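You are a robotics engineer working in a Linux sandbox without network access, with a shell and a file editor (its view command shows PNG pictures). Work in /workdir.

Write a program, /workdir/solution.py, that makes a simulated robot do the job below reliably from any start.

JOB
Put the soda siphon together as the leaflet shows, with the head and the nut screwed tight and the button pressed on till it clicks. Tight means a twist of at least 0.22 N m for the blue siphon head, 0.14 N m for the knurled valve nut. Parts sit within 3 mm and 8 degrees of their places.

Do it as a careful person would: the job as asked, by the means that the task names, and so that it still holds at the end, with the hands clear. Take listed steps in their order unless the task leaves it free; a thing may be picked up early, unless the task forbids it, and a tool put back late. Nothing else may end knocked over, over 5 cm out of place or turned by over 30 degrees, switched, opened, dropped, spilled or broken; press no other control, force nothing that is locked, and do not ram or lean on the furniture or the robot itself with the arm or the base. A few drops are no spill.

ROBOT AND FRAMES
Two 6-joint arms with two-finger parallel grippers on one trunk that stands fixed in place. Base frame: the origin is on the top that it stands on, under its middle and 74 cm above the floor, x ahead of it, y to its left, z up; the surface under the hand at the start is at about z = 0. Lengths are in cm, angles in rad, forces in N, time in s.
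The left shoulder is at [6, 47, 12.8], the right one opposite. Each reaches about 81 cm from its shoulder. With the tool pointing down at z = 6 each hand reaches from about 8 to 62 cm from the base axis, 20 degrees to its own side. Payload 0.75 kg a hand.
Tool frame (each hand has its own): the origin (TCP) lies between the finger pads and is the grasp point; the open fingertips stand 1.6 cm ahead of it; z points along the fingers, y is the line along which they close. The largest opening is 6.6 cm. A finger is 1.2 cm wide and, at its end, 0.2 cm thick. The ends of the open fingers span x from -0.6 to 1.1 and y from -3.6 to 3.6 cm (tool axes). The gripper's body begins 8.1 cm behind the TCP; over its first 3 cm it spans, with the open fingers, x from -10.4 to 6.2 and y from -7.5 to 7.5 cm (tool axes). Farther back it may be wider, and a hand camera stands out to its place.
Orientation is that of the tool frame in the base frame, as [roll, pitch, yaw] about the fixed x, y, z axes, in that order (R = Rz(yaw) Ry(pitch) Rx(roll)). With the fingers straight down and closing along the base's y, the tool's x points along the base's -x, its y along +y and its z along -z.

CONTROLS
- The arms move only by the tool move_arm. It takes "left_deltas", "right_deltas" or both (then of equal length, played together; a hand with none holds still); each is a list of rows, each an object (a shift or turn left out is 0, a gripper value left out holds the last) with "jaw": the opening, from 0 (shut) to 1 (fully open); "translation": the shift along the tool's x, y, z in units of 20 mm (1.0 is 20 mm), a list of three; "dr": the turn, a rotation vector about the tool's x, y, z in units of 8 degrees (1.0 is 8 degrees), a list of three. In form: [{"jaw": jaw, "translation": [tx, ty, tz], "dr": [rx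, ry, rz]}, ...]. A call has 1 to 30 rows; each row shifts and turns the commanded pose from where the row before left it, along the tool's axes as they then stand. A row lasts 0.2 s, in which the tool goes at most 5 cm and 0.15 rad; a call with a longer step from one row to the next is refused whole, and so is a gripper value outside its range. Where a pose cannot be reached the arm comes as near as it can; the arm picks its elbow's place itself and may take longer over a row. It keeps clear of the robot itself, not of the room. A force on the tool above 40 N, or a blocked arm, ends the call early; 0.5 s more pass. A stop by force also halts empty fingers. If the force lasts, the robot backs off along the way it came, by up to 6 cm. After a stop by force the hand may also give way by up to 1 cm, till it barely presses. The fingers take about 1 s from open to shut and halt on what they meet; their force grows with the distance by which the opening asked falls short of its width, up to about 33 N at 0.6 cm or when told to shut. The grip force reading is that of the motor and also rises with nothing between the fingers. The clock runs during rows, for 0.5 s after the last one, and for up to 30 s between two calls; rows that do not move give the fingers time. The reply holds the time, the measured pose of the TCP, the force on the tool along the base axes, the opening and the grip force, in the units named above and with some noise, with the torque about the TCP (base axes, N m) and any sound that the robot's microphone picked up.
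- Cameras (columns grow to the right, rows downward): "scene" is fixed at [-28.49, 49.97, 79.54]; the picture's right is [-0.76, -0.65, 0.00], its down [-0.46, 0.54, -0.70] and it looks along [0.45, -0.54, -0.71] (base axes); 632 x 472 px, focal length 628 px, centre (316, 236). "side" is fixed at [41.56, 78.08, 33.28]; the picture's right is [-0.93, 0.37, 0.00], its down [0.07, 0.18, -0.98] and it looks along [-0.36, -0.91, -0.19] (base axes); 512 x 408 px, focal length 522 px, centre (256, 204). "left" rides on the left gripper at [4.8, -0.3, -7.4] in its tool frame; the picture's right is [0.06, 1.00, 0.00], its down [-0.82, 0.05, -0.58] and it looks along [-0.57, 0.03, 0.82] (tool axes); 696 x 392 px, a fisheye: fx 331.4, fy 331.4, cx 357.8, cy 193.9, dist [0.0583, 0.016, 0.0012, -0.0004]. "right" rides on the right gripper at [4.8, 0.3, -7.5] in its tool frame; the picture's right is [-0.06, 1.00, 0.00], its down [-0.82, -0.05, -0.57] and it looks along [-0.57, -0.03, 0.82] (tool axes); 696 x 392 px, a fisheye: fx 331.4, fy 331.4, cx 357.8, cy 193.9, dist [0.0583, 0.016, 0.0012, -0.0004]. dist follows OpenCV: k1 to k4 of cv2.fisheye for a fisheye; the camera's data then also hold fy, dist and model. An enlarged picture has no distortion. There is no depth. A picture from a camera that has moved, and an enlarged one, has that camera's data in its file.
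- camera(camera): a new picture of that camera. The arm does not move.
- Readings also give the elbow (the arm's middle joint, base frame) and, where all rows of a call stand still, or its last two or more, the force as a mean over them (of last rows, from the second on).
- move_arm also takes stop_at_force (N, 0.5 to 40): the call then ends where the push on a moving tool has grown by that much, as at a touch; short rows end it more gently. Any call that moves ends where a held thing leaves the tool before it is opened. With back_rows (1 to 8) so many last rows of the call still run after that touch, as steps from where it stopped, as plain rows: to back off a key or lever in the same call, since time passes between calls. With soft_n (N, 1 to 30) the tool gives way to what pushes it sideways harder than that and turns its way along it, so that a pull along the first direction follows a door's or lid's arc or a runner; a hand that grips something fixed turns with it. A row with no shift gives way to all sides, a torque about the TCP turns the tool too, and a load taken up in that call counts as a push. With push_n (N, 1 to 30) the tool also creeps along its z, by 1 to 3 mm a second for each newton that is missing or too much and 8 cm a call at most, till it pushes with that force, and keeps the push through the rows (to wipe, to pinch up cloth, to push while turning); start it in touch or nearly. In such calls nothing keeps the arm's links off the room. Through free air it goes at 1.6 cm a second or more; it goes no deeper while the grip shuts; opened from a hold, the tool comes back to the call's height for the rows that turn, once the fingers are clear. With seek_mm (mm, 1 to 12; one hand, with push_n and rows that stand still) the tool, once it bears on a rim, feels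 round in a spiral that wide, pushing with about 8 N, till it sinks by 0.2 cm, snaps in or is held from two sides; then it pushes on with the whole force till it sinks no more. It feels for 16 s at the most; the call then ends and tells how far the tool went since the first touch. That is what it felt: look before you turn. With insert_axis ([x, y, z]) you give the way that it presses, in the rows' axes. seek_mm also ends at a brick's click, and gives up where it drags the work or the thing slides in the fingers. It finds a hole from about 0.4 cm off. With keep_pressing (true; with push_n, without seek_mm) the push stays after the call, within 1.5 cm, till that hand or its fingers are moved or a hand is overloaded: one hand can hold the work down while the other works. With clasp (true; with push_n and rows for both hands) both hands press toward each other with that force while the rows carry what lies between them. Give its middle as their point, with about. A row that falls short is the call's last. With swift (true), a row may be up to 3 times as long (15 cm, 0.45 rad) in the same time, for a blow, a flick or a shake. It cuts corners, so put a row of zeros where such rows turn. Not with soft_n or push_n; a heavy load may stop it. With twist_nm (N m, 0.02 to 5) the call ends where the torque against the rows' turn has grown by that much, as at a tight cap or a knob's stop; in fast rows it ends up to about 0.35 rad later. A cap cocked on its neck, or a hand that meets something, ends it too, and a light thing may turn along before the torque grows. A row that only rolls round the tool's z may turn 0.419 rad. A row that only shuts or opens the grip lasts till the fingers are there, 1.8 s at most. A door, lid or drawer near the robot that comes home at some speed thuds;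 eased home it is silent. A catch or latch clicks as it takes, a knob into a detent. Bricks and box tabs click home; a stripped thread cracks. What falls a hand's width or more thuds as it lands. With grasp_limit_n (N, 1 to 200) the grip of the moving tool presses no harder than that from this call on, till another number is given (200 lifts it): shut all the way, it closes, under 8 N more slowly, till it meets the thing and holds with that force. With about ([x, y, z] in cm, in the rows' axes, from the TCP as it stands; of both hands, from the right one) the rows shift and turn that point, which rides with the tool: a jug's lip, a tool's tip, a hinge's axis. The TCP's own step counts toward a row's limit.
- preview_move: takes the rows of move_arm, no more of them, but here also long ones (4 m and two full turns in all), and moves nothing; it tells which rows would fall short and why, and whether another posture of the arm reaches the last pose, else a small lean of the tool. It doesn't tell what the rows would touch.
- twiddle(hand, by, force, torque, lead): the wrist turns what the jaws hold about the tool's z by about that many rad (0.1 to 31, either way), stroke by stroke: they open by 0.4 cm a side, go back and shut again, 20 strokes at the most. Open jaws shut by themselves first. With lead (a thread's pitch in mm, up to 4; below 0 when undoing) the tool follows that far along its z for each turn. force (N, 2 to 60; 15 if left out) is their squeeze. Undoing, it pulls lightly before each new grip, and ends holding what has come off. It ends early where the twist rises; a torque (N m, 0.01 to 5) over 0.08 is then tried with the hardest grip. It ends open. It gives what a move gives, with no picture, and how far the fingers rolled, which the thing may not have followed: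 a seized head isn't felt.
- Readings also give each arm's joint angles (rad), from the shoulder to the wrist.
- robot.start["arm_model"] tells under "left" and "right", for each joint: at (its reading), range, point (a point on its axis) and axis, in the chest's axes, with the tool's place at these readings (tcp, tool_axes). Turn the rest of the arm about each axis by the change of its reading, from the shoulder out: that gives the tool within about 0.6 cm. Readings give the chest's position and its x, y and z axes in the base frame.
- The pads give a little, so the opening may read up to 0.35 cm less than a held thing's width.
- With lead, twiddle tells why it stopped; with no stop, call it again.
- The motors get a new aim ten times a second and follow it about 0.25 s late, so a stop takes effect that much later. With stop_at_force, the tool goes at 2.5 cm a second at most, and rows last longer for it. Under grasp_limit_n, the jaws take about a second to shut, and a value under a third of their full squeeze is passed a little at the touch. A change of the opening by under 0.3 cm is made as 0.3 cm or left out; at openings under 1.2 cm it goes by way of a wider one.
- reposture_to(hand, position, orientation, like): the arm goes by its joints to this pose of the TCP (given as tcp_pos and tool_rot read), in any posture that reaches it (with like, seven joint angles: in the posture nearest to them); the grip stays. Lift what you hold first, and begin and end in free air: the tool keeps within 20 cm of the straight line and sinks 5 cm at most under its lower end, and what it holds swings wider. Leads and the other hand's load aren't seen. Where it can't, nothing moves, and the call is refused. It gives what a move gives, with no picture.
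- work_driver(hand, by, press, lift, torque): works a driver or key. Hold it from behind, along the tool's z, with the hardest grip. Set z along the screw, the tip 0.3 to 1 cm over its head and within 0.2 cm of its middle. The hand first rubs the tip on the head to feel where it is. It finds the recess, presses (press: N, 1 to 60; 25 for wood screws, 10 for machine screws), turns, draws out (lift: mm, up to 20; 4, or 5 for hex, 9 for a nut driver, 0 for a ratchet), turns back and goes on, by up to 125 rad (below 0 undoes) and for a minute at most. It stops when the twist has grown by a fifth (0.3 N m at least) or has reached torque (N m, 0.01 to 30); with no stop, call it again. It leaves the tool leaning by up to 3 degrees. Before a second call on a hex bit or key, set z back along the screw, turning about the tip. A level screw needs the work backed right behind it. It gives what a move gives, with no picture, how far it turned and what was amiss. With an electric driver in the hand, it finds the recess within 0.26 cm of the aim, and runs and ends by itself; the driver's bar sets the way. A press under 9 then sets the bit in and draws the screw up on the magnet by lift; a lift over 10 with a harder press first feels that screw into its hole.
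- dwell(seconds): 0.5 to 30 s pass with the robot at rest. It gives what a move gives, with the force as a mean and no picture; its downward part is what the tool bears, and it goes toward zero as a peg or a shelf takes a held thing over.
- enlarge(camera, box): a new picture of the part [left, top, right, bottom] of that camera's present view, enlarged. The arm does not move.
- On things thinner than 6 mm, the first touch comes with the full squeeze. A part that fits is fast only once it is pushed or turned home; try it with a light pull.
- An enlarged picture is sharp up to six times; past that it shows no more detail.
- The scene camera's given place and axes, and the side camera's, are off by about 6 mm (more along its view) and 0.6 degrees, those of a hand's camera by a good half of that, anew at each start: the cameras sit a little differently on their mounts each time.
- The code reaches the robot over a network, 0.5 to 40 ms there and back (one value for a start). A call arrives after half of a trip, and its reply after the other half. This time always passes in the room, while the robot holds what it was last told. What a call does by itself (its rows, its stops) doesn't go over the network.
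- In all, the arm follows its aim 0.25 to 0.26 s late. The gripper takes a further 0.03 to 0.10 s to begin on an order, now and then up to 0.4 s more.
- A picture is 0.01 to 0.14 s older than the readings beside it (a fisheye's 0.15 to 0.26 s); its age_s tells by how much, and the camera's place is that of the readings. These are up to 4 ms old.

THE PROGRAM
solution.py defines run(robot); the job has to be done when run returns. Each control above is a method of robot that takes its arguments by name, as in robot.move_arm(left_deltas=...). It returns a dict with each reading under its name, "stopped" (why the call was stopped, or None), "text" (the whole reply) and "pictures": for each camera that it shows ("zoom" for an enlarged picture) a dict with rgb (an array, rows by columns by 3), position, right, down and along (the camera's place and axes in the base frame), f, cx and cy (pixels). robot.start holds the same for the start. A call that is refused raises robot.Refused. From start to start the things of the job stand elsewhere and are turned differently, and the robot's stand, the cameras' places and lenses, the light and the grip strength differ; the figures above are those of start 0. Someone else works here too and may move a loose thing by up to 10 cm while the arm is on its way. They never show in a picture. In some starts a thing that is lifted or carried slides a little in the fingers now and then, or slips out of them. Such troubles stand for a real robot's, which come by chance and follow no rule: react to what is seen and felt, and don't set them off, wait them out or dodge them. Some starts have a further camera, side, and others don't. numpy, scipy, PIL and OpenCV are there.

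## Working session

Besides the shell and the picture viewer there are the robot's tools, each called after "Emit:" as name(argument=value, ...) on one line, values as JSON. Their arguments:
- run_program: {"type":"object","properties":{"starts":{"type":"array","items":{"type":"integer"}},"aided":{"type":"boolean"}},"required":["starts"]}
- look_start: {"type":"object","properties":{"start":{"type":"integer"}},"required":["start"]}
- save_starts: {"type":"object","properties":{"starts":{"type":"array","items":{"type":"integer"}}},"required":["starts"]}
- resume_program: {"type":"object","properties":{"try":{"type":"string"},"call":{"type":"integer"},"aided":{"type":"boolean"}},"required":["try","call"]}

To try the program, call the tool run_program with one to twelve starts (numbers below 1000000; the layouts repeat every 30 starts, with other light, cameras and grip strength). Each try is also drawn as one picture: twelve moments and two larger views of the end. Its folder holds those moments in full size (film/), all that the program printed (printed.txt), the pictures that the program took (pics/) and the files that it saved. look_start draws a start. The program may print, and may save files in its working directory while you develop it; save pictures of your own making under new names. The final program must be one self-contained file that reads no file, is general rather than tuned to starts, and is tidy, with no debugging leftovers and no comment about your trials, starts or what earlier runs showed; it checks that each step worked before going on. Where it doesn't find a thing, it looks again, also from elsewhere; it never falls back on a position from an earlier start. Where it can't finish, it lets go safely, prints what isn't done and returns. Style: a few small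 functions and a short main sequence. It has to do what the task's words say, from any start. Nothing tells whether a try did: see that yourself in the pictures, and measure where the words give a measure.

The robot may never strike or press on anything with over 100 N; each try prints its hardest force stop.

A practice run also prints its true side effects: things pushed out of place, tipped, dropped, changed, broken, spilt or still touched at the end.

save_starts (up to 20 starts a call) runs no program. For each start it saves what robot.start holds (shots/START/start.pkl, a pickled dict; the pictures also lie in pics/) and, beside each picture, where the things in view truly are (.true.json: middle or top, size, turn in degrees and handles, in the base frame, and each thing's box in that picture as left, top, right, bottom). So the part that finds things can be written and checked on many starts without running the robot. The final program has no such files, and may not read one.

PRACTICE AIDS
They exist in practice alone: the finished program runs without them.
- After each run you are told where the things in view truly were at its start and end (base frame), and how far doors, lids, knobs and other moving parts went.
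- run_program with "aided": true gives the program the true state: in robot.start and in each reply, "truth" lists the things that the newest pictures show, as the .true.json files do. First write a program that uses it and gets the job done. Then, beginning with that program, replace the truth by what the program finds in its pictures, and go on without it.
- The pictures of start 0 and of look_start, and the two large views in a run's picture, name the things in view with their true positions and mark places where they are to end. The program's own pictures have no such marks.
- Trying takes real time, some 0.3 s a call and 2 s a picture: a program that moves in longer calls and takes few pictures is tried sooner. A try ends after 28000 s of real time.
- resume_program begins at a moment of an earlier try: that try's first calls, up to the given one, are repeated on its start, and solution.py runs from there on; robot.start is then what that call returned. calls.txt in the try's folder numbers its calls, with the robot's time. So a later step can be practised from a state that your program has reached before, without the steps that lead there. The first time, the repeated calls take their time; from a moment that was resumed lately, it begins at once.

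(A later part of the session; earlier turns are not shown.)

Emit:
run_program(starts=[60,62,67,72,74,78], aided=true)

```text
start 60: the program ran to its end; ended at 186 s after 91 calls; force stops 0; side effects: none; picture: runs/039_start60/film.png
truly, at the start (base frame, cm): steel siphon bottle middle [12.4, 6.1, 8.8], turned -92.0 degrees; dip tube middle [21.0, 32.2, 9.2], turned -90.0 degrees; red neck seal middle [7.1, 22.2, 0.5], turned -30.0 degrees; brass valve pin middle [21.0, 25.8, 6.4], turned -90.0 degrees; blue siphon head middle [19.4, -5.2, 1.6], turned 176.0 degrees; knurled valve nut middle [5.4, -13.4, 0.9], turned 58.0 degrees; red thumb button middle [19.3, -25.5, 0.8], turned 66.0 degrees; leaflet middle [42.5, 9.4, 13.3], turned -88.0 degrees
truly, at the end (base frame, cm): steel siphon bottle middle [16.5, 10.1, 8.8], turned 155.0 degrees; dip tube middle [21.0, 32.2, 9.2], turned -90.0 degrees; red neck seal middle [7.1, 22.2, 0.5], turned -30.0 degrees; brass valve pin middle [21.0, 25.8, 6.4], turned -90.0 degrees; blue siphon head middle [19.4, -5.2, 1.6], turned 176.0 degrees; knurled valve nut middle [5.4, -13.4, 0.9], turned 58.0 degrees; red thumb button middle [19.3, -25.5, 0.8], turned 66.0 degrees; leaflet middle [42.5, 9.4, 13.3], turned -88.0 degrees

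start 62: the program ran to its end; ended at 154 s after 71 calls; force stops 0; side effects: none; picture: runs/039_start62/film.png
truly, at the start (base frame, cm): steel siphon bottle middle [13.7, -2.3, 8.8], turned -41.0 degrees; dip tube middle [4.0, -27.2, 9.2], turned 90.0 degrees; red neck seal middle [3.2, -7.7, 0.5], turned -156.0 degrees; brass valve pin middle [4.0, -20.8, 6.4], turned 90.0 degrees; blue siphon head middle [20.0, 10.2, 1.6], turned 9.0 degrees; knurled valve nut middle [19.3, 20.6, 0.9], turned 25.0 degrees; red thumb button middle [26.8, 20.7, 0.8], turned -82.0 degrees
truly, at the end (base frame, cm): steel siphon bottle middle [21.5, -6.8, 8.8], turned -42.0 degrees; dip tube middle [4.0, -27.2, 9.2], turned 90.0 degrees; red neck seal middle [3.2, -7.7, 0.5], turned -156.0 degrees; brass valve pin middle [4.0, -20.8, 6.4], turned 90.0 degrees; blue siphon head middle [20.0, 10.2, 1.6], turned 9.0 degrees; knurled valve nut middle [19.3, 20.6, 0.9], turned 25.0 degrees; red thumb button middle [26.8, 20.7, 0.8], turned -82.0 degrees; leaflet middle [-18.1, 4.2, 13.3], turned 91.0 degrees
Traceback (most recent call last):
  File "solution.py", line 1915, in run
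    try: experiment(P)
         ~~~~~~~~~~^^^
  File "solution.py", line 1963, in experiment
    topple(b,k); checkpoint(b,'bottle1')
    ~~~~~~^^^^^
  File "solution.py", line 1947, in topple
    pick(b,arm,'bottle',*hold)
    ~~~~^^^^^^^^^^^^^^^^^^^^^^
  File "solution.py", line 1373, in pick
    raise Trouble(f"the {name} is no longer where it was")
<run_path>.Trouble: the bottle is no longer where it was

start 67: the program ran to its end; ended at 174 s after 90 calls; force stops 0; side effects: none; picture: runs/039_start67/film.png
truly, at the start (base frame, cm): steel siphon bottle middle [15.4, 7.6, 8.8], turned -5.0 degrees; dip tube middle [21.0, 32.2, 9.2], turned -90.0 degrees; red neck seal middle [37.7, 24.3, 0.5], turned 114.0 degrees; brass valve pin middle [21.0, 25.8, 6.4], turned -90.0 degrees; blue siphon head middle [25.9, -15.0, 1.6], turned 93.0 degrees; knurled valve nut middle [3.0, -12.9, 0.9], turned 53.0 degrees; red thumb button middle [21.1, -30.7, 0.8], turned -64.0 degrees; leaflet middle [45.1, -1.9, 13.3], turned -86.0 degrees
truly, at the end (base frame, cm): steel siphon bottle middle [20.6, 2.6, 8.8], turned -38.0 degrees; dip tube middle [21.0, 32.2, 9.2], turned -90.0 degrees; red neck seal middle [37.7, 24.3, 0.5], turned 114.0 degrees; brass valve pin middle [21.0, 25.8, 6.4], turned -90.0 degrees; blue siphon head middle [25.9, -15.0, 1.6], turned 93.0 degrees; knurled valve nut middle [3.0, -12.9, 0.9], turned 53.0 degrees; red thumb button middle [21.1, -30.7, 0.8], turned -64.0 degrees; leaflet middle [45.1, -1.9, 13.3], turned -86.0 degrees

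start 72: the program ran to its end; ended at 175 s after 89 calls; force stops 0; side effects: none; picture: runs/039_start72/film.png
truly, at the start (base frame, cm): steel siphon bottle middle [7.1, 14.7, 8.8], turned 134.0 degrees; dip tube middle [21.0, 32.2, 9.2], turned -90.0 degrees; red neck seal middle [2.3, 26.9, 0.5], turned 6.0 degrees; brass valve pin middle [21.0, 25.8, 6.4], turned -90.0 degrees; blue siphon head middle [24.9, 14.4, 1.6], turned 96.0 degrees; knurled valve nut middle [14.7, -14.6, 0.9], turned -165.0 degrees; red thumb button middle [18.4, -8.3, 0.8], turned -20.0 degrees
truly, at the end (base frame, cm): steel siphon bottle middle [20.6, 1.6, 8.8], turned 17.0 degrees; dip tube middle [21.0, 32.2, 9.2], turned -90.0 degrees; red neck seal middle [2.3, 26.9, 0.5], turned 6.0 degrees; brass valve pin middle [21.0, 25.8, 6.4], turned -90.0 degrees; blue siphon head middle [24.9, 14.4, 1.6], turned 96.0 degrees; knurled valve nut middle [14.7, -14.6, 0.9], turned -165.0 degrees; red thumb button middle [18.4, -8.3, 0.8], turned -20.0 degrees; leaflet middle [48.4, 0.1, 13.3], turned -96.0 degrees

start 74: the program ran to its end; ended at 182 s after 92 calls; force stops 0; side effects: none; picture: runs/039_start74/film.png
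truly, at the start (base frame, cm): steel siphon bottle middle [28.0, 5.7, 8.8], turned 123.0 degrees; dip tube middle [21.0, 22.2, 9.2], turned -90.0 degrees; red neck seal middle [12.9, 31.1, 0.5], turned 114.0 degrees; brass valve pin middle [21.0, 15.8, 6.4], turned -90.0 degrees; blue siphon head middle [17.6, -15.2, 1.6], turned -62.0 degrees; knurled valve nut middle [17.6, -24.9, 0.9], turned -122.0 degrees; red thumb button middle [-0.2, -17.6, 0.8], turned 145.0 degrees; leaflet middle [48.7, -13.3, 13.3], turned -88.0 degrees
truly, at the end (base frame, cm): steel siphon bottle middle [23.4, 1.7, 8.8], turned -168.0 degrees; dip tube middle [21.0, 22.2, 9.2], turned -90.0 degrees; red neck seal middle [12.9, 31.1, 0.5], turned 114.0 degrees; brass valve pin middle [21.0, 15.8, 6.4], turned -90.0 degrees; blue siphon head middle [17.6, -15.2, 1.6], turned -62.0 degrees; knurled valve nut middle [17.6, -24.9, 0.9], turned -122.0 degrees; red thumb button middle [-0.2, -17.6, 0.8], turned 145.0 degrees; leaflet middle [48.7, -13.3, 13.3], turned -88.0 degrees

start 78: the program ran to its end; ended at 333 s after 194 calls; force stops 0; side effects: none; picture: runs/039_start78/film.png
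truly, at the start (base frame, cm): steel siphon bottle middle [15.3, -34.1, 8.8], turned -105.0 degrees; dip tube middle [4.0, -27.2, 9.2], turned 90.0 degrees; red neck seal middle [10.4, 6.4, 0.5], turned -7.0 degrees; brass valve pin middle [4.0, -20.8, 6.4], turned 90.0 degrees; blue siphon head middle [22.3, 23.2, 1.6], turned 24.0 degrees; knurled valve nut middle [24.5, -8.5, 0.9], turned 59.0 degrees; red thumb button middle [12.1, 27.0, 0.8], turned -118.0 degrees
truly, at the end (base frame, cm): steel siphon bottle middle [20.1, -36.4, 8.8], turned -61.0 degrees; dip tube middle [4.0, -27.2, 9.2], turned 90.0 degrees; red neck seal middle [10.4, 6.4, 0.5], turned -7.0 degrees; brass valve pin middle [4.0, -20.8, 6.4], turned 90.0 degrees; blue siphon head middle [22.3, 23.2, 1.6], turned 24.0 degrees; knurled valve nut middle [24.5, -8.5, 0.9], turned 59.0 degrees; red thumb button middle [12.1, 27.0, 0.8], turned -118.0 degrees
```

```bash
cd /workdir; ls; ls runs | tail -15
```

```text
L.sh
P.sh
S.py
__pycache__
b.sh
ba.py
calls.py
design.py
dev
e1.py
e2.py
e3.py
e4.py
e5.py
ed.py
final.py
final_v4.py
fitk.py
fitl.py
mk_multi.py
mont.py
off.py
pics
prof.py
runs
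shots
solution.py
src
src_v1
src_v2
src_v3
src_v4
start0
t1.py
t10.py
t11.py
t12.py
t13.py
t14.py
t15.py
t16.py
t17.py
t18.py
t19.py
t2.py
t20.py
t21.py
t22.py
t23.py
t24.py
t25.py
t26.py
t27.py
t28.py
t29.py
t3.py
t30.py
t31.py
t32.py
t33.py
t34.py
t35.py
t36.py
t37.py
t38.py
t39.py
t4.py
t40.py
t41.py
t42.py
t43.py
t5.py
t6.py
t7.py
t8.py
t9.py
v
037_start108
037_start109
037_start110
037_start111
037_start112
038_start102
038_start104
038_start106
038_start107
039_start60
039_start62
039_start67
039_start72
039_start74
039_start78
```

```bash
cd /workdir; for d in runs/039_*; do echo == $d; grep -nE "before drop|after drop|fallen|found|SQ|^end|not done" $d/out.txt | head -20; done; cat dev/topple.py
```

```text
== runs/039_start60
2:found head [20.98 -8.67  2.91] [ 0.13  0.96 -0.24] 0.63 terr [ 2.01 -0.3   0.52] tilt 105
4:found bottle [12.51  5.64 -0.07] [0. 0. 1.] 0.67 terr [ 0.11 -0.46 -0.12] tilt 0
10:before drop {'name': 'steel siphon bottle', 'centre': [18.6, 10.1, 13.5], 'size': [9.6, 9.4, 17.5], 'yaw': 155.0, 'tilt': 12, 'foot_top_z': [3.6, 23.5]}
11:after drop {'name': 'steel siphon bottle', 'centre': [16.5, 10.1, 8.8], 'size': [9.6, 9.4, 17.5], 'yaw': 155.0, 'tilt': 0, 'foot_top_z': [0.0, 17.5]}
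14:fallen [16.8  4.8  0. ] 0.10462047086605931 [-0.33  0.95  0.  ]
17:found bottle [16.71  9.68 -0.08] [0. 0. 1.] 0.76 terr [ 0.21 -0.42 -0.13] tilt 0
18:CHECKPOINT found call 91 t 184.0
== runs/039_start62
2:found head [18.08 13.2   2.93] [ 0.06 -0.97 -0.23] 0.62 terr [-1.7  -0.2   0.56] tilt 105
4:found bottle [13.66 -2.12 -0.06] [0. 0. 1.] 0.8 terr [-0.04  0.18 -0.11] tilt 0
== runs/039_start67
2:found head [ 23.04 -16.72   2.99] [ 0.97 -0.03 -0.24] 0.73 terr [ 0.34 -1.82  0.59] tilt 105
4:found bottle [15.78  7.39 -0.02] [0. 0. 1.] 0.78 terr [ 0.38 -0.21 -0.07] tilt 0
10:before drop {'name': 'steel siphon bottle', 'centre': [20.8, 6.1, 13.5], 'size': [9.6, 9.4, 17.5], 'yaw': -31.0, 'tilt': 25, 'foot_top_z': [3.0, 24.0]}
11:after drop {'name': 'steel siphon bottle', 'centre': [20.6, 2.6, 8.8], 'size': [9.6, 9.4, 17.5], 'yaw': -38.0, 'tilt': 0, 'foot_top_z': [0.0, 17.5]}
14:fallen [21.2  0.8  0. ] 0.05508159564308905 [-0.19 -0.98  0.  ]
17:found bottle [20.95  2.36  0.05] [0. 0. 1.] 0.8 terr [ 0.35 -0.24  0.  ] tilt 0
18:CHECKPOINT found call 90 t 172.2
== runs/039_start72
2:found head [21.92 12.72  2.9 ] [ 0.97  0.01 -0.24] 0.75 terr [ 0.22 -1.64  0.5 ] tilt 105
4:found bottle [ 7.33 14.66  0.02] [0. 0. 1.] 0.78 terr [ 0.23 -0.04 -0.03] tilt 0
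10:before drop {'name': 'steel siphon bottle', 'centre': [19.6, 1.6, 12.7], 'size': [9.6, 9.4, 17.5], 'yaw': 12.0, 'tilt': 1, 'foot_top_z': [3.8, 21.6]}
11:after drop {'name': 'steel siphon bottle', 'centre': [20.6, 1.6, 8.8], 'size': [9.6, 9.4, 17.5], 'yaw': 17.0, 'tilt': 0, 'foot_top_z': [0.0, 17.5]}
14:found bottle [20.76  1.61 -0.02] [0. 0. 1.] 0.51 terr [ 0.16  0.01 -0.07] tilt 0
15:CHECKPOINT found call 89 t 174.5
== runs/039_start74
2:found head [ 19.64 -12.55   3.1 ] [-0.88 -0.39 -0.27] 0.69 terr [-0.87  1.37  0.61] tilt 105
4:found bottle [27.89  5.52 -0.03] [0. 0. 1.] 0.77 terr [-0.11 -0.18 -0.08] tilt 0
10:before drop {'name': 'steel siphon bottle', 'centre': [21.6, 1.4, 14.1], 'size': [9.6, 9.4, 17.5], 'yaw': -164.0, 'tilt': 13, 'foot_top_z': [4.1, 24.0]}
11:after drop {'name': 'steel siphon bottle', 'centre': [23.4, 1.7, 8.8], 'size': [9.6, 9.4, 17.5], 'yaw': -168.0, 'tilt': 0, 'foot_top_z': [0.0, 17.5]}
14:fallen [23.6 -2.4  0. ] 0.12280236133834058 [0.78 0.63 0.  ]
17:found bottle [23.32  1.47 -0.03] [0. 0. 1.] 0.76 terr [-0.08 -0.23 -0.08] tilt 0
18:CHECKPOINT found call 92 t 180.3
== runs/039_start78
2:found head [19.71 25.58  2.87] [ 0.32 -0.92 -0.24] 0.66 terr [-1.53 -0.65  0.48] tilt 105
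4:found bottle [ 15.61 -33.98   0.01] [0. 0. 1.] 0.79 terr [ 0.31  0.12 -0.04] tilt 0
10:before drop {'name': 'steel siphon bottle', 'centre': [15.3, -14.6, 13.5], 'size': [9.6, 9.4, 17.5], 'yaw': -46.0, 'tilt': 17, 'foot_top_z': [3.4, 23.7]}
11:after drop {'name': 'steel siphon bottle', 'centre': [19.4, -29.0, 4.6], 'size': [9.6, 9.4, 17.5], 'yaw': 9.0, 'tilt': 91, 'foot_top_z': [-1.5, 10.7]}
14:fallen [  0. -26.   0.] 0.0 [-0.86  0.51  0.  ]
18:fallen [  0.  -11.6   0. ] 0.0014270221687723535 [0.51 0.86 0.  ]
22:fallen [ 11.6 -26.    0. ] 0.014675508845721504 [-0.95 -0.33  0.  ]
25:fallen [ 20. -29.   0.] 0.6703596250448572 [ 0.16 -0.99  0.  ]
27:fallen [ 20.35 -29.62   0.  ] 0.14430277876857256 [ 0.16 -0.99  0.  ]
29:found bottle [ 18.59 -20.19   4.67] [ 0.12 -0.99  0.  ] 0.84 terr [0.24 0.12 0.07] tilt 91
30:CHECKPOINT found call 160 t 289.2
36:SQ 8 (0,) {'name': 'steel siphon bottle', 'centre': [20.3, -36.1, 10.9], 'size': [9.6, 9.4, 17.5], 'yaw': -61.0, 'tilt': 2, 'foot_top_z': [2.0, 19.9]} pads [ 20.58 -36.29  19.75]
55:end {'name': 'steel siphon bottle', 'centre': [20.1, -36.4, 8.8], 'size': [9.6, 9.4, 17.5], 'yaw': -61.0, 'tilt': 0, 'foot_top_z': [0.0, 17.5]}
SQ=12
def topple(b,k):
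    part=find(b,'bottle')
    arm,hold,pose=best_move(b,part)
    pick(b,arm,'bottle',*hold)
    # over the open middle of the table, leaning
    best=None
    for x,y in itertools.product(range(12,30,2),range(-14,15,2)):
        for sw in (0.6,-0.6,1.2,-1.2,2,-2):
            R=pointing(bearing(np.array([x,y,0])-SHOULDER[arm.side])+sw,upright_lean(arm.held)+(0.55,-0.55)[k%2]); p=np.array([x,y,21.])
            c=clearance(arm,posture(arm.side,p,R,True),b.balls(),arm.held)
            low=b.balls(); low=low[low[:,2]<8]; room=min(np.min(np.linalg.norm(low[:,:2]-q[:2],axis=1)-low[:,3]) for q in (p,arm.held.moved(R,p).p))
            if c>2 and (best is None or room>best[0]): best=(room,p,R)
    b.travel(arm,*best[1:],speed=10); arm.look(); log('before drop',P.truth['bottle'])
    b.parts['bottle']=Part('bottle',at_height(best[1],0))
    arm.held=None; arm.load=0; arm.jaws(OPEN); P.dwell(seconds=5); arm.look(); log('after drop',P.truth['bottle'])
def experiment(robot):
    global SQ
    b=Bench(robot); survey(b); find(b,'head')
    k=int(abs(T('bottle')[0])*10)
    topple(b,k); checkpoint(b,'bottle1')
    part=find(b,'bottle'); checkpoint(b,'found')
    if not part.lying: return
    SQ=(8,12,18)[k%3]
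    for hold,arm in itertools.product(holds(part),b.arms):
        h=best_heading(b,arm,part,*hold)
        if h is not None: break
    else: log('no hold'); return
    pick(b,arm,'bottle',h,*hold); arm.look(); log('SQ',SQ,hold,P.truth['bottle'],'pads',arm.pose[0]+arm.pose[1]@PADS)
    P.dwell(seconds=3); arm.look(); log('later',P.truth['bottle']); checkpoint(b,'hanging')
    arm.zoom(arm.pose[0]-6*UP,18)
    arm.load=0; arm.press(7,12); arm.look(); log('down',P.truth['bottle'],arm.pose[0]); let_go(arm,5); P.dwell(seconds=3); arm.look(); log('end',P.truth['bottle'])
```

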